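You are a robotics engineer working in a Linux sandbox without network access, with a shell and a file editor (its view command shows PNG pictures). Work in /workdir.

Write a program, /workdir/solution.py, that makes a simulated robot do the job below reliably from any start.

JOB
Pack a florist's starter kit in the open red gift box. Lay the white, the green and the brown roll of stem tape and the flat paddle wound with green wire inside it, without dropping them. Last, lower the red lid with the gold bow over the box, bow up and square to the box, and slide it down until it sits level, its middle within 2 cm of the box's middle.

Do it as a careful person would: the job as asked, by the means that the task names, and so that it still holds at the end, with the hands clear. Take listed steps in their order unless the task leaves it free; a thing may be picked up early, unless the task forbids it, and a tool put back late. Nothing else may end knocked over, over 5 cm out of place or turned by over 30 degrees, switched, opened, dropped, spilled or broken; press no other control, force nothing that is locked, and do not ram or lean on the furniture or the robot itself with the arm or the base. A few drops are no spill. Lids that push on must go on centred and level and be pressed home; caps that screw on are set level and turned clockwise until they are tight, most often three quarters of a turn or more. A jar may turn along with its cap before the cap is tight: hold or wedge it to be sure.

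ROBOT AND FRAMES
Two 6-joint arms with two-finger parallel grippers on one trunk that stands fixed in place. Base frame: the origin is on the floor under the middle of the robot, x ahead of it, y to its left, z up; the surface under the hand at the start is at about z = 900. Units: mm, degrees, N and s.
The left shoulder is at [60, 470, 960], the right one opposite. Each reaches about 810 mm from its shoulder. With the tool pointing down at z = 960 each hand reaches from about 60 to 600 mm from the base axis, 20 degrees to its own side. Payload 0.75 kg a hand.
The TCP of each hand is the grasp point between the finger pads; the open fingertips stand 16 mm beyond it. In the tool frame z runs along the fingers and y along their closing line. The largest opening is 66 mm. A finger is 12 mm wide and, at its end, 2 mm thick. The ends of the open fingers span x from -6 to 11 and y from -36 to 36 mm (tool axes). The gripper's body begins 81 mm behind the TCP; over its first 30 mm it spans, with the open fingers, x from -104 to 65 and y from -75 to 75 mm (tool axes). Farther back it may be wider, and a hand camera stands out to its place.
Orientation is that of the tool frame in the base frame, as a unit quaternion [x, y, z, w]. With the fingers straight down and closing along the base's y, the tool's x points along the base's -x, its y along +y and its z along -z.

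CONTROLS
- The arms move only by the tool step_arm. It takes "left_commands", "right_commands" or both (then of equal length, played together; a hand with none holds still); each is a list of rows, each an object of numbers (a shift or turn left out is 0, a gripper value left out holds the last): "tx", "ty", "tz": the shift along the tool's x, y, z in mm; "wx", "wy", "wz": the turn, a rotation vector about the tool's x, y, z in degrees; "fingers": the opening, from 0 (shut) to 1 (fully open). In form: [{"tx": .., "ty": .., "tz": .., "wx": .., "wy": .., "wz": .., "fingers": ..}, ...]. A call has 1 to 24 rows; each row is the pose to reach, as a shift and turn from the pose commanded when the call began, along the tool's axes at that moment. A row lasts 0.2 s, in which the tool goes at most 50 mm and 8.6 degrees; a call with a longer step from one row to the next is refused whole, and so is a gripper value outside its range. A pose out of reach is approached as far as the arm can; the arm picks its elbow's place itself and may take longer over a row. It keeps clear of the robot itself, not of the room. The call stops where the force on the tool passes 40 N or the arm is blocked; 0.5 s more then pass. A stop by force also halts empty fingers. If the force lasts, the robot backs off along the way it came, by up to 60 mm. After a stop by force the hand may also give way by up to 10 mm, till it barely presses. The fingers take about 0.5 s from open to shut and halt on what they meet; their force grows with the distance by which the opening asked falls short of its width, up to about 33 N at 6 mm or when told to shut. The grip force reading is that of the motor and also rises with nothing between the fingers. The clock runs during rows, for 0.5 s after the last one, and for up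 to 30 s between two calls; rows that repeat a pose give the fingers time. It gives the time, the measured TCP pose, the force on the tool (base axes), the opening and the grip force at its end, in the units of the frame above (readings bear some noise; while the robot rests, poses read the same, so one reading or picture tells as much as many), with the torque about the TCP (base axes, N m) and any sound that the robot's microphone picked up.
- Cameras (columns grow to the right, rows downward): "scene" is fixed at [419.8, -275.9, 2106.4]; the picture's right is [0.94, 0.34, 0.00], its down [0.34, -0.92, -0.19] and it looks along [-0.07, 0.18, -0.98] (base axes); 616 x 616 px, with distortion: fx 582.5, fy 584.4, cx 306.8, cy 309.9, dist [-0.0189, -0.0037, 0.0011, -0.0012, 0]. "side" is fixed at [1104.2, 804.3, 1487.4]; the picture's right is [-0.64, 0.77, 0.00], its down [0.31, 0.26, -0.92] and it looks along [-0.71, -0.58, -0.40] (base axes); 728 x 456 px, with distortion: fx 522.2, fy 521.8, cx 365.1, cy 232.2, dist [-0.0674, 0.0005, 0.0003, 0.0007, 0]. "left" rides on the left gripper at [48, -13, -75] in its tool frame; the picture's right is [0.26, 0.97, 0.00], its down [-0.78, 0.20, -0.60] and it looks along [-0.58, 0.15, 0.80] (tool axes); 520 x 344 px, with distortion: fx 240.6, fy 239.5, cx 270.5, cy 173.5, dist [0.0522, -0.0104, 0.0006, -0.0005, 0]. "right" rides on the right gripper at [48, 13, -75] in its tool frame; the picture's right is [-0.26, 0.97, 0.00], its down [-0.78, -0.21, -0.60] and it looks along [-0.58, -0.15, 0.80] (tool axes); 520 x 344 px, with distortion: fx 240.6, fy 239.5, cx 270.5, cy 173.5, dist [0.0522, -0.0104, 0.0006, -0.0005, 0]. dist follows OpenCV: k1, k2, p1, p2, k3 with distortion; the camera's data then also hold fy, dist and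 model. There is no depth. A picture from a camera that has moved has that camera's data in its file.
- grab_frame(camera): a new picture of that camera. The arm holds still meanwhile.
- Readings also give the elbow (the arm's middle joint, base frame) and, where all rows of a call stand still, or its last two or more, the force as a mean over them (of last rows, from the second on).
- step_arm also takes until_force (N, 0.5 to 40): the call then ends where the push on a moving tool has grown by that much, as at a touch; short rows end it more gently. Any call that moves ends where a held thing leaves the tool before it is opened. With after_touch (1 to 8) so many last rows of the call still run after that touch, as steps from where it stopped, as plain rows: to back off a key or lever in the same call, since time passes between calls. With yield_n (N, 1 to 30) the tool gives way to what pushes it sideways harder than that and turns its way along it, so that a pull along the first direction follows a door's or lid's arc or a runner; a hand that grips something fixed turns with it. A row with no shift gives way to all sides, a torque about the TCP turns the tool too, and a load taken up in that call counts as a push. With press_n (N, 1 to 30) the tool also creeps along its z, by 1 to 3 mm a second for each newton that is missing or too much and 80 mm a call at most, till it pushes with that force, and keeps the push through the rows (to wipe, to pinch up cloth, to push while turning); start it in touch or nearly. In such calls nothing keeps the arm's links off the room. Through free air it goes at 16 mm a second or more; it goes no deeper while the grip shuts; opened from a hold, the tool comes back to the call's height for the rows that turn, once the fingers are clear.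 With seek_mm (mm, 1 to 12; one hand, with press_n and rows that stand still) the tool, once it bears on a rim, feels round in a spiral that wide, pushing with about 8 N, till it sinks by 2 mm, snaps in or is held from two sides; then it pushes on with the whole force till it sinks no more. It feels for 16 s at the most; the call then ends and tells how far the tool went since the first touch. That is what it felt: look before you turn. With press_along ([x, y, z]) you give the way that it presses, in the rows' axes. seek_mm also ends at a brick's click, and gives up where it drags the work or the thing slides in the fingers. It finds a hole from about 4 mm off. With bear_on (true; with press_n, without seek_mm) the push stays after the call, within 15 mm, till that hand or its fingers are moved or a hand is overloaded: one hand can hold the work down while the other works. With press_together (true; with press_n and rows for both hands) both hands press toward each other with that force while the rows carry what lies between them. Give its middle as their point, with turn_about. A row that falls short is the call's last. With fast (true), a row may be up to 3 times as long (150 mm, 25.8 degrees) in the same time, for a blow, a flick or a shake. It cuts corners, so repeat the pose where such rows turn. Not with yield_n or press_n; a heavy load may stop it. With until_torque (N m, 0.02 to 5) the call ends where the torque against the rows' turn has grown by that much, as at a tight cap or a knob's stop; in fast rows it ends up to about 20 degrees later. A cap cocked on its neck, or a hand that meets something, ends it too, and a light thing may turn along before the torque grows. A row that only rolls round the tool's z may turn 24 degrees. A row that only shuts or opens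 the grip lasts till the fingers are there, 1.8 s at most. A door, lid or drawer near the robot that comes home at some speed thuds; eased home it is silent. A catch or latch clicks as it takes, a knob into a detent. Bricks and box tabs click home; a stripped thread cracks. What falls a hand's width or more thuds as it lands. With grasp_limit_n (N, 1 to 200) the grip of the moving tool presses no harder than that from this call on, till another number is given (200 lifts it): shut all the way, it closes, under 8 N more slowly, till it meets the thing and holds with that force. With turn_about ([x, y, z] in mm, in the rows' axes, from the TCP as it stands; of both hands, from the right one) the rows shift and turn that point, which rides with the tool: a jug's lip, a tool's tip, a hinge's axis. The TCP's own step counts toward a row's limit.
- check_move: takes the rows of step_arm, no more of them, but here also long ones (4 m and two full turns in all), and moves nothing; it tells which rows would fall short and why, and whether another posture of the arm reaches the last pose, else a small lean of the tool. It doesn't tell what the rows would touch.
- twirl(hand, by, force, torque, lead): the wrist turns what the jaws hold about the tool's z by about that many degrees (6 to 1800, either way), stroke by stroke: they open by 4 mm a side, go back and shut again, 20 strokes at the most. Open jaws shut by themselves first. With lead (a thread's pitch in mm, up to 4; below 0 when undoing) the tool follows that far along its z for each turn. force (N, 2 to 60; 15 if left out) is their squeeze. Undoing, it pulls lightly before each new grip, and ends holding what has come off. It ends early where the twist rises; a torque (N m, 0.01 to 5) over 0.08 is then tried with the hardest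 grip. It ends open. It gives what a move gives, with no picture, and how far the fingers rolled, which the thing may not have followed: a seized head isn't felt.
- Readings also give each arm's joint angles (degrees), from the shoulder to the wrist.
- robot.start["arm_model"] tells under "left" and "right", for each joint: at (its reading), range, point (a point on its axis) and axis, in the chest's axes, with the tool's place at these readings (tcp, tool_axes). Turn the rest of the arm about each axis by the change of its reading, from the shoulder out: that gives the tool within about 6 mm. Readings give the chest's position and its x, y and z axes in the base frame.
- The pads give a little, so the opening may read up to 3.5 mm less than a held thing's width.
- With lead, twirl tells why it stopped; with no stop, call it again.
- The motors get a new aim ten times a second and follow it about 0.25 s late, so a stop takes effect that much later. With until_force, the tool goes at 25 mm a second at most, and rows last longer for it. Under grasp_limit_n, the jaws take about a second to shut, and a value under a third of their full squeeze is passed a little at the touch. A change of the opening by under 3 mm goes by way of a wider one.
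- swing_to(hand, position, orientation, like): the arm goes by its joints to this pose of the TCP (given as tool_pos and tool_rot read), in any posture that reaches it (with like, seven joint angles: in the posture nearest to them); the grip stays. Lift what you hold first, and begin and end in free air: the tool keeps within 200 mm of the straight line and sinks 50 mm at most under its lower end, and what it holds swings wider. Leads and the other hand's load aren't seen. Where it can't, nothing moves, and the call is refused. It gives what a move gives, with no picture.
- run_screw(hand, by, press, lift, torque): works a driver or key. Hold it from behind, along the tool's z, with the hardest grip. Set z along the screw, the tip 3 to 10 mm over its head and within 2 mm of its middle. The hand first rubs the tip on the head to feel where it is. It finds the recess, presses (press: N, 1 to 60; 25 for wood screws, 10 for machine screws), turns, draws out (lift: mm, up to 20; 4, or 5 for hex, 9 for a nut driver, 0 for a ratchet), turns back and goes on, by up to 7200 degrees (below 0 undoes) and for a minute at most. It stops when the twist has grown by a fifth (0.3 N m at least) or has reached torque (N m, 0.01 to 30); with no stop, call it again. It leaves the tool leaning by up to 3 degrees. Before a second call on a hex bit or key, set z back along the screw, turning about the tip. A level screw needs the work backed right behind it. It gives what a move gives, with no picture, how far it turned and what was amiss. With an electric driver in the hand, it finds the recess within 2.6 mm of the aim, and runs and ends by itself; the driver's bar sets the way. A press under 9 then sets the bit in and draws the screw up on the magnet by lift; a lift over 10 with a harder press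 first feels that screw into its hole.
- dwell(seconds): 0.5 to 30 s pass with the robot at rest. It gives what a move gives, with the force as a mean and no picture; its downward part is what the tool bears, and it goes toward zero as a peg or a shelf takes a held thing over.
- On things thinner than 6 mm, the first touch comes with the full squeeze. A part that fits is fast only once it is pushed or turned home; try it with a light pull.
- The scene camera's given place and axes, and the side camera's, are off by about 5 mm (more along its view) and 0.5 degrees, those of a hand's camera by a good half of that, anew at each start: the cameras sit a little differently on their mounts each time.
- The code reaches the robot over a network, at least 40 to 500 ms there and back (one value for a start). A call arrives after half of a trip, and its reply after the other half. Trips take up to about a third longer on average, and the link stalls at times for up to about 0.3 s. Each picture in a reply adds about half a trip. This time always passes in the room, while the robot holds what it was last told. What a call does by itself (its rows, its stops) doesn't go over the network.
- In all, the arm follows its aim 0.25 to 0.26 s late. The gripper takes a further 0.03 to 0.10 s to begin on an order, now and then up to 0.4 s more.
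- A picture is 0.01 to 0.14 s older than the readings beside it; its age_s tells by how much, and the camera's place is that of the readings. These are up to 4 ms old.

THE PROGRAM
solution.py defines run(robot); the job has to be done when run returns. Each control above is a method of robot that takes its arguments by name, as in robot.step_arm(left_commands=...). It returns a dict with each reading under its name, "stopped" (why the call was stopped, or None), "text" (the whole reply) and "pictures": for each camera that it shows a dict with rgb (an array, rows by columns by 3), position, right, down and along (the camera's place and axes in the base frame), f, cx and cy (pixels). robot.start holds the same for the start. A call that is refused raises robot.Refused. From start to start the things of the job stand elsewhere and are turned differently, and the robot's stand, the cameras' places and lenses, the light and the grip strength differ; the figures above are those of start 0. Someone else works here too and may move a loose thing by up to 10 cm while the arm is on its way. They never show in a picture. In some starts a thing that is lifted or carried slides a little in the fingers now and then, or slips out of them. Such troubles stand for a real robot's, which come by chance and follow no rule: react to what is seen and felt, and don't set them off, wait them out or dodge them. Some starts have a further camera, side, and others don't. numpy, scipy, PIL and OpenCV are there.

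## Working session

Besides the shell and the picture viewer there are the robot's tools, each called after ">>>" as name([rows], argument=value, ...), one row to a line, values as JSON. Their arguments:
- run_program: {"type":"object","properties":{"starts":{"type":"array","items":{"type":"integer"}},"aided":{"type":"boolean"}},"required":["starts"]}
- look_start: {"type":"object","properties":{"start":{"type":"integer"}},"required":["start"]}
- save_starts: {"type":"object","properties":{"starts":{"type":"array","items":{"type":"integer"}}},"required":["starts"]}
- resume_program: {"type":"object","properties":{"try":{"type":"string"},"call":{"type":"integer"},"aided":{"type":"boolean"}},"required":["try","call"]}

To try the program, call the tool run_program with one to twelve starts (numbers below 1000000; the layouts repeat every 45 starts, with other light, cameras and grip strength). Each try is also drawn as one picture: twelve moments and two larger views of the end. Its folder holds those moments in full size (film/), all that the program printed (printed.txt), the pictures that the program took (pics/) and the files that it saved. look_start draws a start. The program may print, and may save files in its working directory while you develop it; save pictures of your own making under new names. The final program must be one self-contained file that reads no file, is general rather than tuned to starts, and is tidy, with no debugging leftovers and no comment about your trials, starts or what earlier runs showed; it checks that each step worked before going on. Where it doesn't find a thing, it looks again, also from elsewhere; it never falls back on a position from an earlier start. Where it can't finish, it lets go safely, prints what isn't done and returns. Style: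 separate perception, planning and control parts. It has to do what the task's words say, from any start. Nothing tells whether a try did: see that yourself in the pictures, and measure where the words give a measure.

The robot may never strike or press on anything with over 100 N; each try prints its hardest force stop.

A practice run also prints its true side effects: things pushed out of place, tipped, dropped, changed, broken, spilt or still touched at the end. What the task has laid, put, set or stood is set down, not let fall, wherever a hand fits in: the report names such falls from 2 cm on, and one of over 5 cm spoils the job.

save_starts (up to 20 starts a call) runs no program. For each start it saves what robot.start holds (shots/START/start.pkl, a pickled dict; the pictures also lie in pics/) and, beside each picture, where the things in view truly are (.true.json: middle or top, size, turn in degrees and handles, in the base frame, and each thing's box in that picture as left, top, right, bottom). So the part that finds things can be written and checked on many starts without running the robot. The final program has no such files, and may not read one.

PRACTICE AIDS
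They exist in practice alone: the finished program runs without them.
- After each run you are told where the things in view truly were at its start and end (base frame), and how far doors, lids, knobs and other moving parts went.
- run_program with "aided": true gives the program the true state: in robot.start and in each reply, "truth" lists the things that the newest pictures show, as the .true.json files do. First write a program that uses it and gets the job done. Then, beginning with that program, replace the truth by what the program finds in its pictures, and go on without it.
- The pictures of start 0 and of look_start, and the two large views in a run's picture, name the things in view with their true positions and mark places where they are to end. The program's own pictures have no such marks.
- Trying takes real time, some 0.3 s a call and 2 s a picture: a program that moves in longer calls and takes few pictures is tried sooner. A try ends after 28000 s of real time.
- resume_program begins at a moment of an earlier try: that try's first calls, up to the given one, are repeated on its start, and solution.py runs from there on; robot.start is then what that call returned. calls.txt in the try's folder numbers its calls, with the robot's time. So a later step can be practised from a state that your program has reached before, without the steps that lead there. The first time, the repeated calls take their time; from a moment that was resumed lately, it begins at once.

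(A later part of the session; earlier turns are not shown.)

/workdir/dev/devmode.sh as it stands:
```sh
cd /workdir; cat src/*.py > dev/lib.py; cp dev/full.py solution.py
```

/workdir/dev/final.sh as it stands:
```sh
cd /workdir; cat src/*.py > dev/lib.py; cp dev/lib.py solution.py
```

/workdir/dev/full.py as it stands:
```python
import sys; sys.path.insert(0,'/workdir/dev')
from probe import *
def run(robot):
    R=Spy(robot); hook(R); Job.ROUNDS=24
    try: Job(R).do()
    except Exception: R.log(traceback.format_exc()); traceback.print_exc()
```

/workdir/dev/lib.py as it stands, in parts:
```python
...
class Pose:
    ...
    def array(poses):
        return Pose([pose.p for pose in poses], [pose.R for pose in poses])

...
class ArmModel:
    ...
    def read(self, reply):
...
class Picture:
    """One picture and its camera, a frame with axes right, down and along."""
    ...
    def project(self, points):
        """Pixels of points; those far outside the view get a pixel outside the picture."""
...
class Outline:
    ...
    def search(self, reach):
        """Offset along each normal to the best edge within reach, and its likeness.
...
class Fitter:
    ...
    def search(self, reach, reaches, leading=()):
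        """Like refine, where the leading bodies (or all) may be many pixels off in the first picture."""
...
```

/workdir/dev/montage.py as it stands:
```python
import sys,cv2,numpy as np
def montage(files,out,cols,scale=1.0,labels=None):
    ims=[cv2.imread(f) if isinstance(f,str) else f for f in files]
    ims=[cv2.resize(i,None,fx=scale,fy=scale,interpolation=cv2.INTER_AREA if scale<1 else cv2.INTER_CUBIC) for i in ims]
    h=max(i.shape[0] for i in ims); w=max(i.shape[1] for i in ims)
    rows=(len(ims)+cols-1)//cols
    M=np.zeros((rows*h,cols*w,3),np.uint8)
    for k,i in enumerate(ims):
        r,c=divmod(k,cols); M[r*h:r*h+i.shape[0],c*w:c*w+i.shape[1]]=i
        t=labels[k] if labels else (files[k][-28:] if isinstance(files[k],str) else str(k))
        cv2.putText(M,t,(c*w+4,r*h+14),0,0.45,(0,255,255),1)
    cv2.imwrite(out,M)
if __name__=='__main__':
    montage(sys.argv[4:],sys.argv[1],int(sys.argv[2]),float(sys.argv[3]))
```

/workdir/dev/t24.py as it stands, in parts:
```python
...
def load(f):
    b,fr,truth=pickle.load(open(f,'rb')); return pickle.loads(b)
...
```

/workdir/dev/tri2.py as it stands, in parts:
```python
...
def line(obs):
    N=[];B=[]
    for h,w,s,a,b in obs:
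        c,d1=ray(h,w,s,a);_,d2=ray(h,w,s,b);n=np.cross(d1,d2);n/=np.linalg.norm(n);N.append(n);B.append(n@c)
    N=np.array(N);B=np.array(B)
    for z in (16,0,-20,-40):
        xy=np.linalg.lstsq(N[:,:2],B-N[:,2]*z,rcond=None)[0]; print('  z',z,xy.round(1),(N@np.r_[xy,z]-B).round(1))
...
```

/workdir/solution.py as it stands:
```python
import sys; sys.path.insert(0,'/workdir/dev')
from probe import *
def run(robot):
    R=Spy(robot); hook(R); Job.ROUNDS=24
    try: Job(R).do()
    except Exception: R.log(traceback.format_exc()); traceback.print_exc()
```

```bash
cd /workdir; a=$(ls runs/025_start31519/pics/*{left,right}.png | awk -F/ '$NF>="135"' | sort); b=$(ls runs/025_start640013/pics/*{left,right}.png | awk -F/ '$NF>="157"' | sort); echo $a | tr ' ' '\n' | wc -l;  python3 dev/montage.py v/m.png 4 0.7 $a $b; grep -n "look\|survey" runs/026_start31519/log.txt | tail -14 | cut -c1-250;  grep -n "look\|survey" runs/026_start640013/log.txt | tail -14 | cut -c1-250
```

```text
11
77:[106] look lid:344/353 c0 dh [0.1 -0.0 0.2 -0.0 -0.1 0.0] lid d[-0.2 -0.0 -0.0 0.0 0.0 -0.0] (532.9 -195.2 900.0 y44.4 t0.0) T(532 -187 z900-952 y44 t0)
81:[110] look lid:265/281 c0 dh [0.0 0.0 0.0 0.0 0.0 0.0] lid d[0.0 -0.6 -0.1 -0.3 0.0 -1.6] (533.8 -195.7 925.0 y46.1 t0.1) T(533 -187 z924-977 y46 t0) box d[0.0 0.0 0.0 0.0 0.0 0.0] (566.7 108.1 900.0 y-5.0 t0.0) T(568 116 z900-972 y175 t0)
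82:[112] look box:17/21 lid:242/265 white:1/1 green:2/3 brown:3/5 paddle:24/35 c1 dh [-0.6 -1.0 -0.3 -0.1 0.1 -0.1] lid d[0.5 0.3 -0.6 -0.1 0.5 -0.2] (395.4 -69.4 1001.1 y120.1 t0.5) T(395 -61 z1000-1053 y120 t0) box d[0.1 0.3 0.0 -0.0 0.0 0.0] (566.
87:[117] look box:52/54 lid:340/348 c5 dh [-1.0 -2.1 0.3 0.5 -0.1 -0.2] lid d[-0.3 -2.4 -0.0 -0.0 0.0 0.1] (394.7 -72.4 900.0 y120.1 t0.0) T(396 -62 z900-952 y120 t0)
88:[121] survey lid(396.2 -70.4 900.0 y120.3 t0.0)T(396 -62 z900-952 y120 t0)
90:[123] look lid:179/179 c4 dh [-0.0 -0.1 1.8 0.0 -0.1 0.0] lid d[0.3 -1.1 -0.0 -0.0 0.0 -0.0] (396.5 -71.5 900.0 y-59.7 t0.0) T(396 -62 z900-952 y120 t0)
92:[125] look lid:260/280 c0 dh [0.0 -0.0 0.1 0.1 0.1 -0.0] lid d[-0.1 0.2 -0.0 -0.0 -0.0 0.0] (396.4 -71.3 900.0 y-59.7 t0.0) T(396 -62 z900-952 y120 t0)
94:[127] look lid:289/310 c0 dh [-0.0 -0.0 -0.0 -0.1 0.1 -0.0] lid d[0.3 0.2 0.0 0.0 -0.0 0.0] (396.7 -71.2 900.0 y-59.6 t0.0) T(396 -62 z900-952 y120 t0)
98:[131] look lid:262/275 c0 dh [0.0 0.0 0.0 0.0 0.0 0.0] lid d[0.4 -0.6 -0.3 0.2 -0.0 0.0] (395.1 -71.4 924.0 y-59.8 t0.3) T(395 -63 z923-976 y120 t0) box d[0.0 0.0 0.0 0.0 0.0 0.0] (566.7 108.1 900.0 y-4.9 t0.0) T(568 116 z900-972 y175 t0)
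99:[134] look box:58/80 lid:357/382 c1 dh [0.2 -0.8 -0.3 -0.1 0.0 0.0] lid d[-0.1 -0.2 0.3 0.3 -0.1 0.0] (560.9 114.0 1016.5 y-4.7 t7.1) T(561 125 z1001-1081 y175 t7) box d[0.0 -0.2 -0.0 0.0 -0.0 -0.2] (566.7 107.9 900.0 y-5.1 t0.0) T(568 116 z900-97
101:[137] look box:52/77 lid:349/380 c0 dh [-0.0 -0.2 -0.2 -0.0 0.0 0.0] lid d[0.0 0.0 -0.1 0.0 0.0 -0.0] (561.3 115.2 994.0 y-4.6 t7.0) T(561 126 z979-1059 y175 t7) box d[0.0 0.1 0.0 0.0 0.0 -0.1] (566.7 107.9 900.0 y-5.2 t0.0) T(568 116 z900-972 y1
107:[144] look lid:363/384 c1 dh [-0.4 -0.2 -0.3 -0.0 0.0 0.0] lid d[0.3 -0.1 -0.3 0.0 0.4 -0.1] (565.6 106.4 945.1 y-5.4 t0.5) T(567 115 z945-997 y174 t0) box d[0.0 0.0 0.0 0.0 -0.0 0.0] (566.7 107.9 900.0 y-5.2 t0.0) T(568 114 z900-972 y175 t0)
110:[148] look box:20/20 lid:348/370 c3 dh [-0.4 0.9 -0.1 0.1 0.1 0.1] lid d[0.1 -0.9 -0.5 -0.4 -0.2 -0.1] (566.4 105.4 945.6 y-5.3 t0.4) T(568 113 z946-998 y175 t0) box d[0.8 -0.1 0.0 0.0 -0.0 0.2] (566.4 106.3 900.0 y-5.2 t0.0) T(568 114 z900-972 y
111:[151] survey
94:[126] look lid:332/371 c0 dh [0.1 0.0 -0.1 0.1 0.1 -0.0] lid d[-0.2 -0.0 0.0 -0.0 -0.0 -0.1] (569.6 -219.9 900.0 y-13.8 t0.0) T(569 -214 z900-952 y166 t0)
98:[130] look lid:267/279 c1 dh [0.0 0.0 0.0 0.0 0.0 0.0] lid d[-1.0 0.9 0.2 0.0 -0.6 0.0] (570.1 -219.5 924.8 y-14.0 t0.6) T(569 -214 z925-977 y166 t0) box d[0.0 0.0 0.0 0.0 0.0 0.0] (569.5 145.6 900.0 y-1.5 t0.0) T(571 153 z900-972 y178 t0)
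99:[133] look box:30/44 lid:211/268 paddle:28/36 c1 dh [-0.1 -0.7 0.4 0.5 -0.1 -0.0] lid d[-0.2 -0.1 0.1 0.1 -0.5 -0.4] (396.8 -70.0 1006.2 y120.0 t1.0) T(397 -65 z1004-1060 y-60 t1) box d[0.1 0.1 -0.0 -0.0 0.0 -0.1] (569.5 145.7 900.0 y-1.6 t0.0) T(
104:[138] look box:56/56 lid:287/327 c13 dh [-0.2 -2.8 1.1 0.7 0.2 -0.2] lid d[-6.0 -5.0 -0.0 -0.0 0.0 -0.6] (389.0 -75.0 900.0 y119.4 t0.0) T(390 -67 z900-952 y-60 t0)
105:[142] survey
107:[145] look lid:185/187 c4 dh [0.1 0.0 1.6 -0.0 0.1 -0.0] lid d[-1.4 -2.0 -0.0 0.0 -0.0 0.4] (389.7 -75.9 900.0 y-59.7 t0.0) T(390 -67 z900-952 y-60 t0)
109:[147] look lid:257/287 c1 dh [0.0 -0.1 0.6 -0.1 -0.0 0.0] lid d[-0.2 -0.1 -0.0 0.0 0.0 0.1] (389.5 -76.0 900.0 y-59.6 t0.0) T(390 -67 z900-952 y-60 t0)
111:[149] look lid:273/323 c0 dh [0.0 -0.0 -0.4 -0.0 0.1 -0.0] lid d[0.0 0.4 0.0 0.0 -0.0 0.0] (389.5 -75.6 900.0 y-59.6 t0.0) T(390 -67 z900-952 y-60 t0)
115:[153] look lid:209/253 c0 dh [0.0 0.0 0.0 0.0 0.0 0.0] lid d[-0.3 -0.6 0.2 0.2 0.1 0.1] (387.9 -76.7 926.0 y-60.1 t0.1) T(389 -68 z927-979 y-61 t0) box d[0.0 0.0 0.0 0.0 0.0 0.0] (569.5 145.6 900.0 y-1.4 t0.0) T(571 153 z900-972 y178 t0)
116:[156] look box:124/138 lid:288/332 white:1/1 green:1/1 c1 dh [-0.2 0.8 0.0 0.0 0.0 0.0] lid d[-0.2 -0.2 0.4 0.3 -0.1 0.0] (563.0 151.2 1017.4 y-1.1 t7.3) T(563 161 z1001-1081 y-2 t7) box d[-0.2 -0.3 -0.0 0.0 0.0 0.0] (569.3 145.3 900.0 y-1.4 t0.0
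118:[159] look box:90/109 lid:276/318 c0 dh [-0.2 0.0 -0.1 0.0 0.0 0.0] lid d[-0.0 -0.0 0.1 0.0 -0.0 -0.0] (564.2 152.1 992.3 y-1.2 t7.0) T(565 162 z976-1056 y-2 t7) box d[-0.1 -0.1 -0.0 0.0 -0.0 0.1] (569.2 145.2 900.0 y-1.3 t0.0) T(571 153 z900-972
124:[166] look box:34/38 lid:261/303 c1 dh [-0.0 -0.0 -0.0 0.0 0.0 -0.0] lid d[0.2 -0.0 -0.3 -0.1 0.2 -0.2] (569.0 144.8 946.6 y-1.6 t0.4) T(571 152 z945-997 y-2 t0) box d[0.1 3.7 0.0 -0.0 -0.0 0.5] (569.2 148.9 900.0 y-0.8 t0.0) T(571 151 z900-972 y
127:[170] look box:43/56 lid:289/312 c1 dh [0.2 0.3 0.1 0.1 -0.0 0.0] lid d[0.1 -0.6 0.3 -0.3 -0.2 -0.1] (569.9 144.3 946.4 y-1.5 t0.4) T(572 151 z946-998 y-2 t0) box d[0.8 0.1 0.0 0.0 0.0 0.2] (569.9 144.9 900.0 y-1.4 t0.0) T(571 151 z900-972 y178 t
128:[173] survey
```

View /workdir/v/m.png

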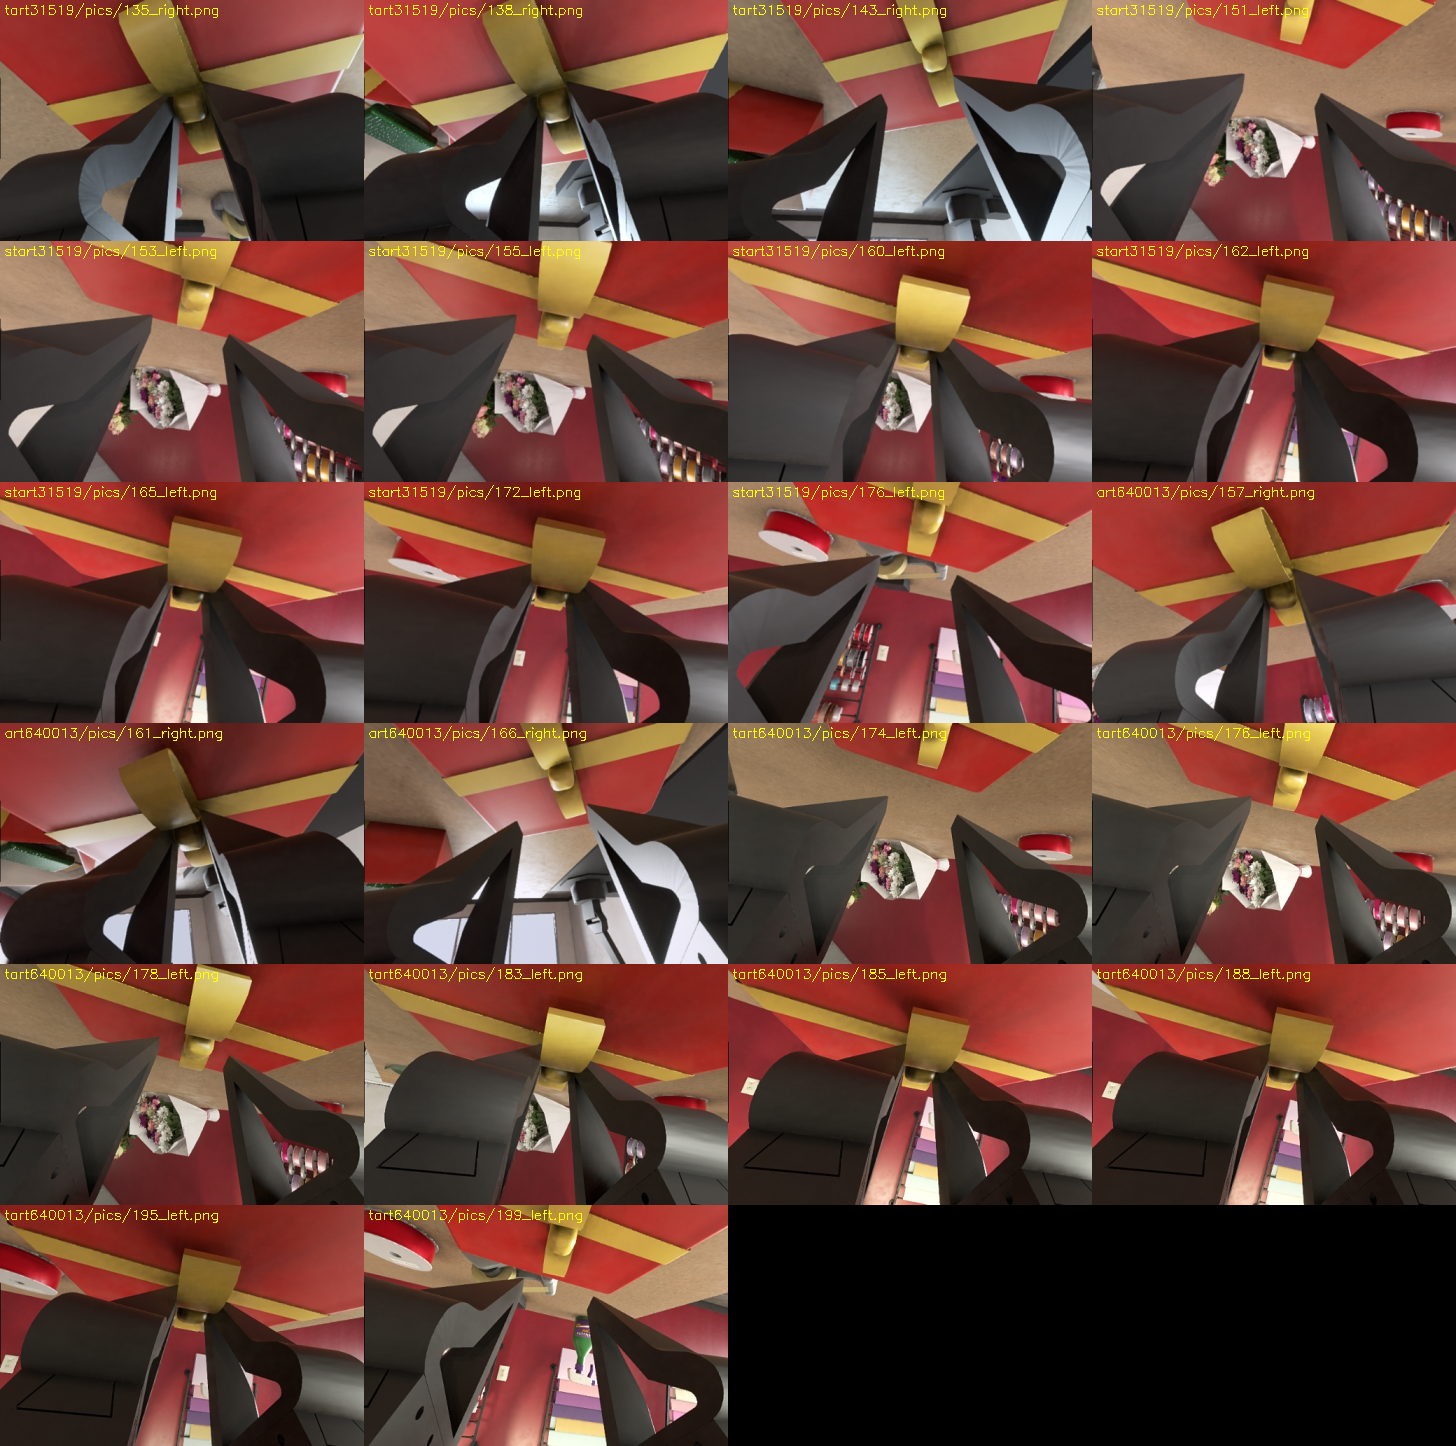

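```bash
cd /workdir; grep -n "PLAN lid" runs/026_start640013/log.txt; sed -n 97,106p runs/026_start640013/log.txt | cut -c1-260; sed -n 82,88p runs/026_start31519/log.txt | cut -c1-260
cat > dev/t32.py <<'E'
import glob,re,numpy as np
out=[]
for d in sorted(glob.glob('/workdir/runs/02[0-46]_*')):
    L=open(d+'/log.txt').read().split('\n'); plan=None
    for i,l in enumerate(L):
        if '=== PLAN' in l: plan=l
        if re.search(r'opening (39|42|64) ',l) and plan and i+2<len(L) and 'look' in L[i+2]:
            m=re.search(r'(\w+) d\[(.*?)\]',L[i+2].split('dh [')[1]); 
            if not m: continue
            v=[float(x) for x in m[2].split()]
            out.append((np.hypot(*v[:2]),d[-14:],l.split()[0],m[1],plan.split('PLAN')[1][:95],L[i-1].split('miss')[-1][:36],L[i+1].split('miss')[-1][:36]))
print(len(out))
for k in ('lid','paddle','white','green','brown'):
    for fin in ('True','False'):
        a=[o[0] for o in out if o[3]==k and 'final '+fin in o[4]]
        if a: print(k,fin,len(a),np.percentile(a,[50,90,100]).round(1))
for o in sorted(out,reverse=True)[:16]: print('%.1f'%o[0],*o[1:])
E
python3 dev/t32.py
```

```text
89:[120] === PLAN lid right lean 25 final False merit 3.0 end (395.0 -70.0 900.0 y120.0 t0.0) stretch 537 539 3s
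106:[142] === PLAN lid left lean 43 final True merit 6.5 end (569.5 145.6 972.1 y-1.4 t0.0) stretch 511 535 0s
[129]   miss [0.7 0.3 0.5 0.0 0.0 0.1] F [0.0 0.3 -9.6] w 14.8
[130] look lid:267/279 c1 dh [0.0 0.0 0.0 0.0 0.0 0.0] lid d[-1.0 0.9 0.2 0.0 -0.6 0.0] (570.1 -219.5 924.8 y-14.0 t0.6) T(569 -214 z925-977 y166 t0) box d[0.0 0.0 0.0 0.0 0.0 0.0] (569.5 145.6 900.0 y-1.5 t0.0) T(571 153 z900-972 y178 t0)
[133] look box:30/44 lid:211/268 paddle:28/36 c1 dh [-0.1 -0.7 0.4 0.5 -0.1 -0.0] lid d[-0.2 -0.1 0.1 0.1 -0.5 -0.4] (396.8 -70.0 1006.2 y120.0 t1.0) T(397 -65 z1004-1060 y-60 t1) box d[0.1 0.1 -0.0 -0.0 0.0 -0.1] (569.5 145.7 900.0 y-1.6 t0.0) T(571 153 z900-
[134]   miss [-2.0 0.1 1.3 0.2 0.3 0.0] F [3.1 2.6 6.0] w 14.8
[135]   miss [-0.6 0.0 -2.5 -0.2 0.1 0.2] F [12.9 8.9 16.3] w 14.8
[136]   opening 42 41.8
[137]   miss [-1.3 -0.7 -1.9 -0.0 0.5 -0.2] F [-1.9 -0.9 -8.0] w 42.1
[138] look box:56/56 lid:287/327 c13 dh [-0.2 -2.8 1.1 0.7 0.2 -0.2] lid d[-6.0 -5.0 -0.0 -0.0 0.0 -0.6] (389.0 -75.0 900.0 y119.4 t0.0) T(390 -67 z900-952 y-60 t0)
[142] survey
[142] === PLAN lid left lean 43 final True merit 6.5 end (569.5 145.6 972.1 y-1.4 t0.0) stretch 511 535 0s
[112] look box:17/21 lid:242/265 white:1/1 green:2/3 brown:3/5 paddle:24/35 c1 dh [-0.6 -1.0 -0.3 -0.1 0.1 -0.1] lid d[0.5 0.3 -0.6 -0.1 0.5 -0.2] (395.4 -69.4 1001.1 y120.1 t0.5) T(395 -61 z1000-1053 y120 t0) box d[0.1 0.3 0.0 -0.0 0.0 0.0] (566.8 108.4 900.0
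[113]   miss [0.2 -0.3 -0.2 0.2 0.1 -0.1] F [17.4 20.3 2.5] w 14.9
[114]   miss [-1.4 0.4 -2.3 -0.1 0.3 0.2] F [6.6 8.8 15.1] w 14.9
[115]   opening 42 41.9
[116]   miss [-0.1 0.3 -0.5 -0.1 0.1 -0.2] F [-1.2 -1.6 -8.9] w 41.6
[117] look box:52/54 lid:340/348 c5 dh [-1.0 -2.1 0.3 0.5 -0.1 -0.2] lid d[-0.3 -2.4 -0.0 -0.0 0.0 0.1] (394.7 -72.4 900.0 y120.1 t0.0) T(396 -62 z900-952 y120 t0)
[121] survey lid(396.2 -70.4 900.0 y120.3 t0.0)T(396 -62 z900-952 y120 t0)
408
lid True 65 [0.2 2.  4.6]
lid False 38 [2.5 8.5 9.6]
paddle True 65 [1.7 2.8 4.6]
paddle False 14 [1.3 1.8 2.1]
white True 66 [2.  3.2 7.3]
white False 19 [ 1.4  5.2 10.9]
green True 66 [1.5 3.3 6.9]
green False 9 [1.8 7.1 7.9]
brown True 66 [1.6 4.  6. ]
10.9 s/021_start141 [29] white  white roll left lean 6 final False merit 0.8 end (395.0 0.0 900.0 y0.0 t0.0) stretch 558 573 8  [0.1 1.4 -3.0 0.4 0.1 0.0] F [9.8 -  [-1.1 0.9 -0.0 0.1 0.2 0.0] F [0.7 
9.6 s/020_start102 [221] lid  lid right lean 0 final False merit -1.2 end (360.0 -140.0 900.0 y120.0 t0.0) stretch 533 482 2  [-0.7 -1.7 -1.4 -0.3 0.3 0.0] F [1.  [-0.7 -0.6 1.5 0.1 -0.0 0.2] F [1.0
9.4 s/023_start190 [114] lid  lid right lean 0 final False merit -0.0 end (430.0 -140.0 900.0 y120.0 t0.0) stretch 515 530 2  [-0.3 -1.0 -2.3 -0.2 0.2 0.1] F [6.  [-0.5 0.3 -1.1 -0.0 -0.2 -0.2] F [-
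9.1 s/023_start146 [135] lid  lid right lean 0 final False merit 3.8 end (395.0 -140.0 900.0 y105.0 t0.0) stretch 497 507 1s  [0.7 -0.6 -2.8 -0.0 0.1 -0.0] F [5.  [0.4 -0.9 -0.4 -0.2 0.2 0.2] F [1.4
8.8 s/020_start101 [135] lid  lid right lean 0 final False merit 3.8 end (360.0 -140.0 900.0 y105.0 t0.0) stretch 493 485 3s  [-0.1 0.0 -2.5 0.1 0.2 -0.2] F [6.2  [0.2 -0.4 0.1 -0.2 0.2 -0.1] F [1.2
8.4 s/023_start180 [116] lid  lid right lean 0 final False merit 3.3 end (395.0 -140.0 900.0 y120.0 t0.0) stretch 528 490 2s  [-0.6 -0.2 -1.9 -0.1 0.3 0.1] F [6.  [0.6 -0.8 -0.1 -0.2 0.3 -0.1] F [0.
7.9 s/024_start188 [72] green  green roll left lean 0 final False merit 5.5 end (325.0 0.0 900.0 y15.0 t0.0) stretch 453 544   [-0.7 1.4 -1.4 0.3 0.2 -0.0] F [8.0  [-0.0 0.4 -1.3 0.2 0.0 -0.0] F [-1.
7.8 s/024_start191 [135] lid  lid right lean 0 final False merit 3.8 end (395.0 -140.0 900.0 y120.0 t0.0) stretch 495 505 1s  [0.2 -1.4 -3.1 -0.1 0.2 0.0] F [5.9  [-0.5 -0.3 -1.2 -0.2 0.1 0.1] F [1.
7.8 26_start640013 [136] lid  lid right lean 25 final False merit 3.0 end (395.0 -70.0 900.0 y120.0 t0.0) stretch 537 539 3s  [-0.6 0.0 -2.5 -0.2 0.1 0.2] F [12.  [-1.3 -0.7 -1.9 -0.0 0.5 -0.2] F [-
7.3 s/021_start143 [51] white  white roll right lean 0 final True merit 8.7 end (458.5 -106.6 903.5 y90.2 t0.0) stretch 519 5  [-1.3 -0.3 -3.9 -0.2 0.1 0.4] F [10  [0.3 -0.9 -0.5 -0.3 0.3 0.0] F [-1.
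7.2 s/023_start150 [29] white  white roll left lean 0 final False merit 2.0 end (325.0 0.0 900.0 y-165.0 t0.0) stretch 554 54  [-0.1 0.9 -2.4 0.0 0.1 -0.0] F [8.1  [1.0 1.0 -0.3 0.0 -0.0 0.2] F [-1.0
6.9 s/024_start188 [94] green  green roll right lean 0 final True merit 7.8 end (470.5 -104.6 916.6 y105.2 t0.0) stretch 540   [0.7 0.1 -2.6 -0.3 0.4 0.1] F [-6.3  [-0.3 -0.5 -1.8 -0.1 0.3 0.2] F [-1
6.9 s/021_start147 [71] green  green roll left lean 0 final False merit 1.3 end (325.0 105.0 900.0 y30.0 t0.0) stretch 377 49  [-0.3 0.6 -1.9 0.3 0.3 0.0] F [5.0   [-0.9 0.0 0.4 -0.2 0.3 0.1] F [-0.9
6.5 s/023_start162 [126] lid  lid right lean 18 final False merit 0.6 end (395.0 -70.0 900.0 y120.0 t0.0) stretch 553 545 2s  [-0.2 -0.3 -2.3 -0.0 0.2 0.0] F [8.  [-0.4 -0.5 0.2 -0.2 0.3 -0.4] F [-1
6.3 26_start500009 [29] white  white roll left lean 22 final True merit 3.0 end (491.7 40.7 903.5 y-89.6 t0.0) stretch 559 56  [-0.9 0.2 -3.6 0.1 0.3 0.0] F [-1.3  [1.1 -0.2 -0.4 -0.1 0.3 0.0] F [-21
6.1 s/023_start158 [136] lid  lid right lean 25 final False merit 3.0 end (395.0 -70.0 900.0 y120.0 t0.0) stretch 540 542 3s  [-1.2 -0.3 -3.2 -0.2 0.5 0.4] F [7.  [-0.7 0.3 -1.0 0.0 0.6 -0.2] F [2.6
```

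```bash
cd /workdir; sh dev/final.sh; md5sum solution.py
```

```text
0d849b2c605cb46aa29d514a9d3c31d4  solution.py
```

>>> run_program(starts=[30,31,32,33,34])

```text
start 30: the program ran to its end; ended at 343 s after 172 calls; force stops 0; side effects: none; picture: runs/027_start30/film.png
truly, at the start (base frame, mm): stem tape middle [546.0, 355.0, 906.0], turned 137.0 degrees; gift box top [596.0, 114.0, 904.0], turned 171.0 degrees; stem tape middle [379.0, 313.0, 906.0], turned 31.0 degrees; stem tape middle [352.0, 153.0, 906.0], turned -126.0 degrees; paddle of florist wire middle [337.0, -18.0, 909.0], turned -143.0 degrees; box lid middle [530.0, -195.0, 926.0], turned 67.0 degrees; gift box middle [596.0, 114.0, 936.0], turned 171.0 degrees
truly, at the end (base frame, mm): stem tape middle [577.0, 114.0, 910.0], turned 139.0 degrees; stem tape middle [577.0, 115.0, 923.0], turned 33.0 degrees; stem tape middle [584.0, 113.0, 936.0], turned -91.0 degrees; paddle of florist wire middle [590.0, 112.0, 952.0], turned -24.0 degrees; box lid middle [595.0, 112.0, 972.0], turned 170.0 degrees; gift box middle [596.0, 112.0, 936.0], turned 171.0 degrees
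The kit is in the box and the lid is on.

start 31: the program ran to its end; ended at 283 s after 132 calls; force stops 0; side effects: none; picture: runs/027_start31/film.png
truly, at the start (base frame, mm): stem tape middle [645.0, 178.0, 906.0], turned 76.0 degrees; gift box top [542.0, 27.0, 904.0], turned -78.0 degrees; stem tape middle [329.0, 248.0, 906.0], turned 174.0 degrees; stem tape middle [323.0, 150.0, 906.0], turned -33.0 degrees; paddle of florist wire middle [406.0, -54.0, 909.0], turned 90.0 degrees; box lid middle [594.0, -213.0, 926.0], turned -115.0 degrees; gift box middle [542.0, 27.0, 936.0], turned -78.0 degrees
truly, at the end (base frame, mm): stem tape middle [539.0, 47.0, 910.0], turned 30.0 degrees; gift box top [541.0, 27.0, 904.0], turned -77.0 degrees; stem tape middle [542.0, 40.0, 923.0], turned 141.0 degrees; stem tape middle [548.0, 44.0, 936.0], turned -32.0 degrees; paddle of florist wire middle [550.0, 36.0, 952.0], turned 42.0 degrees; box lid middle [541.0, 26.0, 972.0], turned -167.0 degrees; gift box middle [541.0, 27.0, 936.0], turned -77.0 degrees
The kit is in the box and the lid is on.

start 32: the program ran to its end; ended at 337 s after 152 calls; force stops 0; side effects: none; picture: runs/027_start32/film.png
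truly, at the start (base frame, mm): stem tape middle [595.0, 340.0, 906.0], turned -76.0 degrees; gift box top [586.0, 120.0, 904.0], turned -90.0 degrees; stem tape middle [459.0, 352.0, 906.0], turned 66.0 degrees; stem tape middle [309.0, 92.0, 906.0], turned 171.0 degrees; paddle of florist wire middle [428.0, -5.0, 909.0], turned -177.0 degrees; box lid middle [547.0, -145.0, 926.0], turned 172.0 degrees; gift box middle [586.0, 120.0, 936.0], turned -90.0 degrees
truly, at the end (base frame, mm): stem tape middle [567.0, 116.0, 910.0], turned -61.0 degrees; stem tape middle [566.0, 118.0, 923.0], turned 79.0 degrees; stem tape middle [575.0, 113.0, 936.0], turned -138.0 degrees; paddle of florist wire middle [583.0, 117.0, 952.0], turned 165.0 degrees; box lid middle [586.0, 119.0, 972.0], turned 0.0 degrees; gift box middle [586.0, 119.0, 936.0], turned -90.0 degrees
truly, parts that move: leaf shine spray trigger turns from 0 (shut) to 20 (open) degrees: -0 at the start, -0 to -0 on the way, -0 at the end
The kit is in the box and the lid is on.

start 33: the program ran to its end; ended at 440 s after 199 calls; force stops 0; side effects: none; picture: runs/027_start33/film.png
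truly, at the start (base frame, mm): stem tape middle [631.0, 352.0, 906.0], turned -133.0 degrees; gift box top [573.0, -24.0, 904.0], turned 107.0 degrees; stem tape middle [390.0, 339.0, 906.0], turned 45.0 degrees; stem tape middle [472.0, 219.0, 906.0], turned 149.0 degrees; paddle of florist wire middle [387.0, -46.0, 909.0], turned 140.0 degrees; box lid middle [535.0, -253.0, 926.0], turned 61.0 degrees; gift box middle [573.0, -24.0, 936.0], turned 107.0 degrees
truly, at the end (base frame, mm): stem tape middle [553.0, -23.0, 910.0], turned 122.0 degrees; stem tape middle [559.0, -25.0, 923.0], turned -118.0 degrees; stem tape middle [553.0, -24.0, 936.0], turned 161.0 degrees; paddle of florist wire middle [567.0, -23.0, 952.0], turned -131.0 degrees; box lid middle [574.0, -22.0, 972.0], turned 18.0 degrees; gift box middle [573.0, -21.0, 936.0], turned 108.0 degrees
The kit is in the box and the lid is on.

start 34: the program ran to its end; ended at 336 s after 173 calls; force stops 0; side effects: none; picture: runs/027_start34/film.png
truly, at the start (base frame, mm): stem tape middle [476.0, 55.0, 906.0], turned -131.0 degrees; gift box top [461.0, -133.0, 904.0], turned 101.0 degrees; stem tape middle [373.0, 158.0, 906.0], turned -160.0 degrees; stem tape middle [310.0, -64.0, 906.0], turned -88.0 degrees; paddle of florist wire middle [301.0, -183.0, 909.0], turned -104.0 degrees; box lid middle [502.0, -363.0, 926.0], turned 26.0 degrees; gift box middle [461.0, -133.0, 936.0], turned 101.0 degrees
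truly, at the end (base frame, mm): stem tape middle [470.0, -93.0, 910.0], turned -106.0 degrees; stem tape middle [468.0, -95.0, 923.0], turned -133.0 degrees; stem tape middle [466.0, -96.0, 936.0], turned -74.0 degrees; paddle of florist wire middle [465.0, -101.0, 952.0], turned -170.0 degrees; box lid middle [461.0, -119.0, 972.0], turned 11.0 degrees; gift box middle [461.0, -119.0, 936.0], turned 101.0 degrees
The kit is in the box and the lid is on.
```

```bash
cd /workdir; python3 - <<'E'
import glob,cv2,json,sys,numpy as np
sys.path.insert(0,'dev')
from montage import montage
from lib import *
fs=sorted(glob.glob('runs/027_start34/pics/*scene.png'))[1:]
ims=[]
for f in fs:
    d=json.load(open(f[:-4]+'.json')); im=cv2.imread(f); d=d.get('camera',d); d['rgb']=im
    if 'f' not in d: print(d.keys())
    p=Picture(d); c=p.project(np.array([461,-126,940.])).astype(int)
    crop=cv2.resize(im[max(c[1]-70,0):c[1]+70,max(c[0]-70,0):c[0]+70],(350,350),interpolation=cv2.INTER_CUBIC)
    for k in range(0,350,50): cv2.line(crop,(k,0),(k,350),(255,255,0),1); cv2.line(crop,(0,k),(350,k),(255,255,0),1)
    ims.append(crop)
montage(ims,'v/m.png',4,1.0,[f[-13:] for f in fs])
E
```

```text
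(no output)
```

View /workdir/v/m.png

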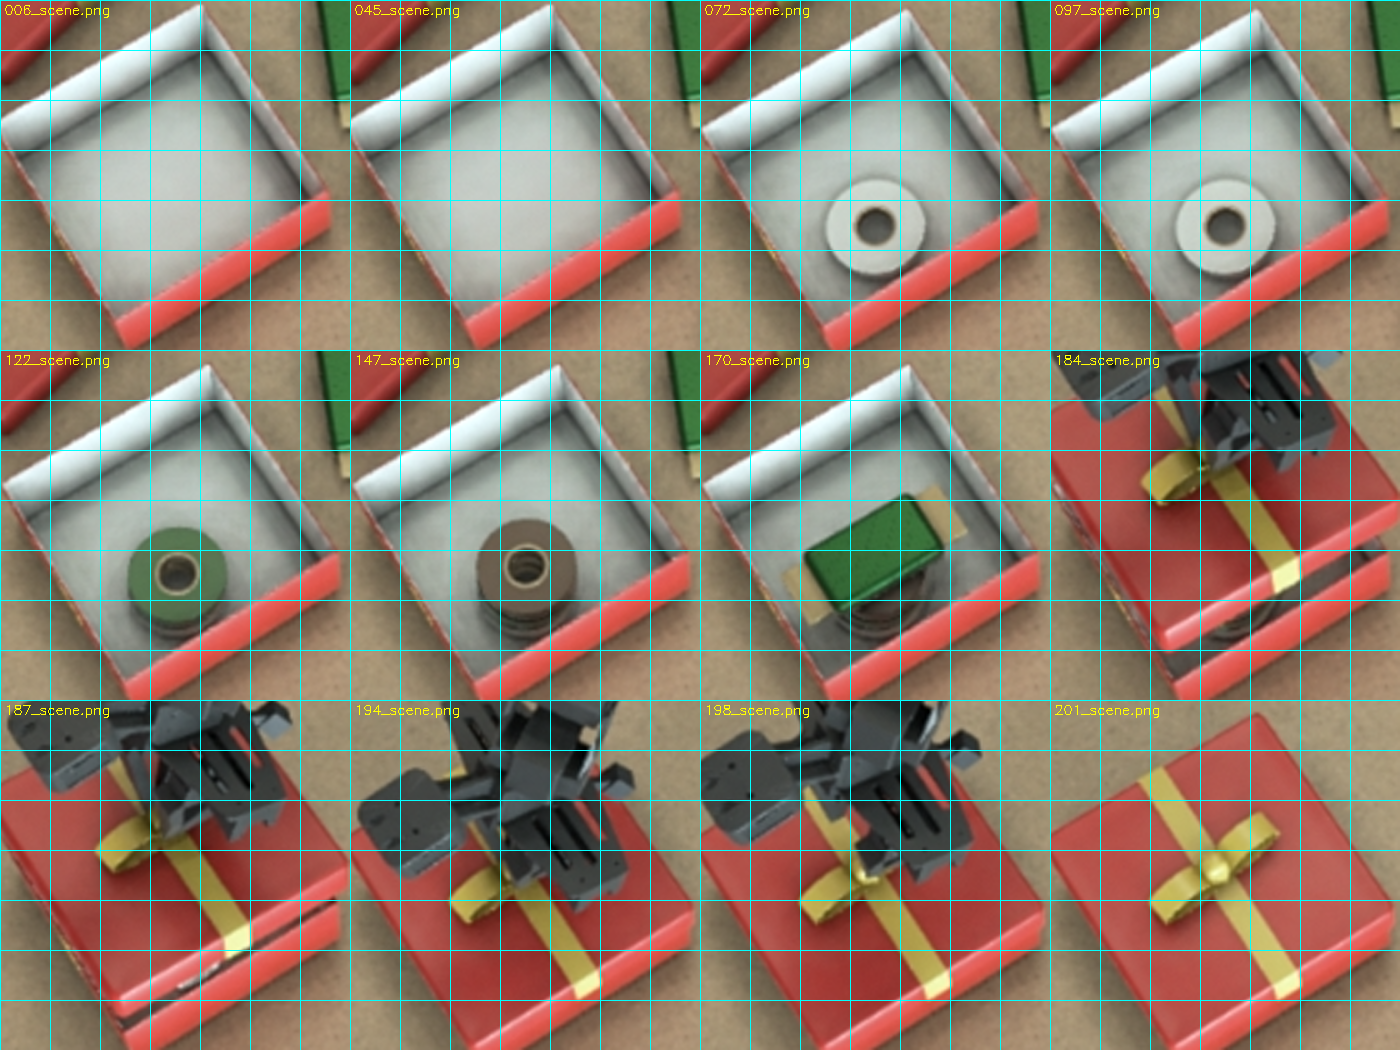

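```bash
cd /workdir; sh dev/devmode.sh
```

```text
(no output)
```

>>> run_program(starts=[34], aided=true)

```text
start 34: the program ran to its end; ended at 334 s after 173 calls; force stops 0; side effects: none; picture: runs/028_start34/film.png
truly, at the start (base frame, mm): stem tape middle [476.0, 55.0, 906.0], turned -131.0 degrees; gift box top [461.0, -133.0, 904.0], turned 101.0 degrees; stem tape middle [373.0, 158.0, 906.0], turned -160.0 degrees; stem tape middle [310.0, -64.0, 906.0], turned -88.0 degrees; paddle of florist wire middle [301.0, -183.0, 909.0], turned -104.0 degrees; box lid middle [502.0, -363.0, 926.0], turned 26.0 degrees; gift box middle [461.0, -133.0, 936.0], turned 101.0 degrees
truly, at the end (base frame, mm): stem tape middle [469.0, -98.0, 910.0], turned -105.0 degrees; stem tape middle [467.0, -94.0, 923.0], turned -134.0 degrees; stem tape middle [468.0, -94.0, 936.0], turned -79.0 degrees; paddle of florist wire middle [463.0, -100.0, 952.0], turned 161.0 degrees; box lid middle [458.0, -123.0, 972.0], turned 11.0 degrees; gift box middle [458.0, -122.0, 936.0], turned 101.0 degrees
The kit is in the box and the lid is on.
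```

```bash
cd /workdir; sed -n 18,34p runs/028_start34/log.txt | cut -c1-330; echo ...; grep -n "PLAN" runs/028_start34/log.txt; sed -n 50,68p runs/028_start34/log.txt | cut -c1-330
```

```text
[30]   miss [0.9 1.0 -0.2 0.1 -0.1 0.5] F [-1.5 2.7 -9.8] w 39.2
[31] look box:38/38 white:177/182 green:112/119 c4 dh [-0.6 -1.1 0.9 0.2 0.3 0.1] white d[-0.6 -2.1 -0.0 0.0 0.0 -0.0] (359.4 32.9 900.0 y-0.0 t0.0) T(348 31 z900-913 y-86 t0)
[35] survey
[35] === PLAN white roll right lean 17 final True merit 7.6 end (481.6 -105.0 903.5 y40.2 t0.0) stretch 537 510 0s
[38] look box:94/94 white:147/150 green:10/11 c1 dh [1.2 -0.7 1.1 -0.1 0.1 -0.1] white d[0.5 1.2 -0.0 0.0 -0.0 0.0] (360.0 35.9 900.0 y60.0 t0.0) T(348 31 z900-913 y-86 t0)
[39]   miss [-0.1 -0.3 0.9 0.1 0.1 -0.1] F [2.0 2.0 6.5] w 38.7
[40] look box:72/72 white:183/183 green:9/14 c2 dh [0.6 0.5 0.5 -0.2 0.4 -0.1] white d[-0.3 0.6 -0.0 0.0 -0.0 -0.0] (359.7 36.6 900.0 y60.0 t0.0) T(348 31 z900-913 y-86 t0)
[41]   miss [-0.3 -0.2 0.7 0.1 -0.0 -0.1] F [3.2 2.6 5.4] w 38.7
[42] look box:26/26 white:194/194 green:12/17 c1 dh [0.6 0.3 -0.0 -0.3 0.2 -0.0] white d[0.7 0.4 -0.0 0.0 -0.0 0.0] (360.3 37.0 900.0 y60.0 t0.0) T(348 31 z900-913 y-86 t0)
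[43]   miss [0.3 -0.2 2.2 0.2 -0.3 -0.0] F [0.1 -0.1 5.7] w 38.7
[44]   opening 0 21.7
[45]   miss [0.7 -0.7 0.2 -0.2 -0.1 0.3] F [0.8 0.0 -7.5] w 21.7
[46] look box:51/51 white:176/182 c0 dh [-0.1 0.2 -0.1 0.0 0.0 -0.0] white d[-0.2 -0.9 0.3 -0.4 -0.6 0.2] (360.5 37.8 924.5 y59.7 t1.0) T(348 31 z924-938 y-86 t1) box d[0.0 -0.1 0.0 0.0 0.0 0.1] (471.5 -128.3 900.0 y10.2 t0.0) T(461 -133 z900-972 y101 t0)
[48] look box:139/141 lid:4/4 white:149/184 c6 dh [0.9 1.5 -0.3 0.3 -0.2 0.3] white d[0.0 0.0 0.0 -0.3 -0.2 -0.5] (482.2 -103.6 1003.2 y40.9 t0.7) T(469 -109 z1003-1017 y-105 t1) box d[0.4 0.5 0.0 -0.0 0.0 0.5] (471.9 -127.8 900.0 y10.7 t0.0) T(461 -133 z900-972 y101 t0)
[49]   miss [-0.6 2.0 0.7 0.3 -0.2 0.3] F [2.2 2.4 6.0] w 21.6
[50]   miss [-0.7 -0.0 -2.4 -0.2 0.2 0.2] F [4.2 2.3 8.7] w 21.6
[51]   opening 39 38.5
...
4:[13] === PLAN white roll left lean 22 final False merit 3.6 end (360.0 35.0 900.0 y0.0 t0.0) stretch 538 495 2s
21:[35] === PLAN white roll right lean 17 final True merit 7.6 end (481.6 -105.0 903.5 y40.2 t0.0) stretch 537 510 0s
38:[57] === PLAN green roll left lean 0 final False merit 4.8 end (360.0 35.0 900.0 y0.0 t0.0) stretch 473 531 2s
55:[78] === PLAN green roll right lean 12 final True merit 6.9 end (477.4 -94.0 916.6 y10.4 t0.0) stretch 545 524 0s
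72:[100] === PLAN brown roll right lean 12 final True merit 7.8 end (476.6 -94.7 929.7 y70.5 t0.0) stretch 454 529 0s
89:[122] === PLAN paddle right lean 10 final True merit 5.6 end (470.2 -100.2 943.1 y-19.5 t0.0) stretch 373 557 0s
106:[143] === PLAN lid right lean 18 final True merit 7.9 end (467.6 -122.0 972.1 y10.5 t0.0) stretch 432 530 0s
[71]   miss [-0.5 0.8 -0.5 0.0 -0.0 0.1] F [4.3 -8.0 9.8] w 21.5
[72]   opening 39 39.4
[73]   miss [0.6 1.1 0.5 0.3 -0.1 0.3] F [-2.3 2.8 -8.9] w 39.2
[74] look box:19/19 green:175/197 brown:7/17 c7 dh [-0.3 0.6 2.1 0.2 0.1 -0.0] green d[-1.0 -0.4 -0.0 -0.0 -0.0 0.0] (359.0 34.6 900.0 y0.0 t0.0) T(347 31 z900-913 y-115 t0)
[78] survey
[78] === PLAN green roll right lean 12 final True merit 6.9 end (477.4 -94.0 916.6 y10.4 t0.0) stretch 545 524 0s
[81] look box:106/120 white:18/55 green:133/155 c5 dh [-1.6 -0.8 -0.1 0.3 0.2 -0.2] green d[0.0 -0.4 -0.0 -0.0 0.0 -0.0] (359.7 35.9 900.0 y30.0 t0.0) T(347 31 z900-913 y-115 t0)
[82]   miss [-1.7 -1.1 0.1 -0.0 -0.0 0.0] F [1.3 2.7 6.1] w 38.8
[83] look box:61/61 green:163/184 c2 dh [-0.6 0.0 0.9 0.2 -0.0 -0.1] green d[-0.0 0.2 -0.0 -0.0 0.0 -0.0] (359.7 36.1 900.0 y30.0 t0.0) T(347 31 z900-913 y-115 t0)
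[84]   miss [0.0 -1.6 0.5 -0.2 -0.0 -0.1] F [1.4 2.0 5.4] w 38.8
[85] look box:38/44 green:184/202 brown:14/18 c1 dh [0.0 -0.0 0.8 0.1 0.1 -0.0] green d[0.7 0.5 -0.0 -0.0 -0.0 -0.0] (360.4 36.6 900.0 y30.0 t0.0) T(347 31 z900-913 y-115 t0)
[86]   miss [1.1 -1.3 0.9 -0.3 -0.1 -0.3] F [1.8 2.4 4.7] w 38.8
[87]   opening 0 21.6
[88]   miss [-0.1 -0.5 -0.1 0.0 0.0 0.0] F [0.9 0.8 -7.9] w 21.5
[89] look box:57/58 green:171/185 brown:8/8 c1 dh [0.3 0.2 -0.1 0.0 0.0 -0.0] green d[-0.6 0.7 0.2 0.3 -0.5 0.4] (361.0 38.3 925.0 y29.5 t0.5) T(347 33 z925-938 y-115 t0) box d[0.5 0.0 0.0 0.0 0.0 -0.2] (467.7 -122.3 900.0 y10.2 t0.0) T(457 -127 z900-972 y101 t0)
[91] look box:120/122 lid:41/48 white:5/46 green:160/186 c3 dh [-0.3 0.4 0.0 -0.2 -0.1 0.3] green d[-0.1 -0.0 0.0 -1.0 -0.6 -0.3] (476.7 -92.0 1003.1 y11.3 t1.2) T(463 -96 z1002-1016 y-134 t1) box d[0.7 0.0 0.0 -0.0 0.0 0.3] (468.4 -122.3 900.0 y10.5 t0.0) T(457 -127 z900-972 y101 t0)
[92]   miss [-1.5 2.3 2.0 0.1 0.0 0.2] F [3.0 1.9 5.2] w 21.5
[93]   miss [-0.9 0.4 -2.4 -0.1 0.4 0.2] F [6.6 5.0 13.7] w 21.5
[94]   opening 39 39.2
```

```bash
cd /workdir; sed -n 34,37p runs/028_start34/log.txt | cut -c1-330; sed -n 68,71p runs/028_start34/log.txt | cut -c1-330; ls runs/028_start34/an | head -30 | tr '\n' ' '; python3 dev/montage.py v/m.png 2 1.0 runs/028_start34/an/048_look.jpg runs/028_start34/an/053_look.jpg runs/028_start34/an/091_look.jpg runs/028_start34/an/096_look.jpg
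```

```text
[51]   opening 39 38.5
[52]   miss [1.7 -1.3 -2.6 -0.3 0.1 -0.0] F [0.9 0.7 -8.9] w 38.8
[53] look box:78/104 white:170/172 c12 dh [2.9 -0.4 0.5 -0.2 -0.3 -0.1] white d[1.1 4.9 0.0 0.0 -0.0 -0.0] (481.9 -99.4 903.5 y40.6 t0.0) T(466 -104 z904-917 y-106 t0)
[57] survey box(467.2 -122.3 900.0 y10.4 t0.0)T(457 -127 z900-972 y101 t0) white(477.4 -94.0 903.5 y40.3 t0.0)T(466 -104 z904-917 y-106 t0)
[94]   opening 39 39.2
[95]   miss [-0.5 -0.6 -0.2 -0.1 0.3 0.2] F [1.9 1.2 -7.4] w 39.4
[96] look box:122/122 white:0/3 green:172/181 c2 dh [0.3 -0.0 -0.4 -0.4 0.1 0.0] green d[-0.3 -0.9 0.0 0.0 -0.0 -0.0] (477.8 -94.9 916.6 y10.6 t0.0) T(465 -99 z917-930 y-134 t0)
[100] survey
005_survey.jpg 007_look.jpg 011_look.jpg 016_look.jpg 018_look.jpg 020_look.jpg 024_look.jpg 026_look.jpg 031_look.jpg 035_survey.jpg 038_look.jpg 040_look.jpg 042_look.jpg 046_look.jpg 048_look.jpg 053_look.jpg 057_survey.jpg 059_look.jpg 061_look.jpg 063_look.jpg 067_look.jpg 069_look.jpg 074_look.jpg 078_survey.jpg 081_look.jpg 083_look.jpg 085_look.jpg 089_look.jpg 091_look.jpg 096_look.jpg 
```

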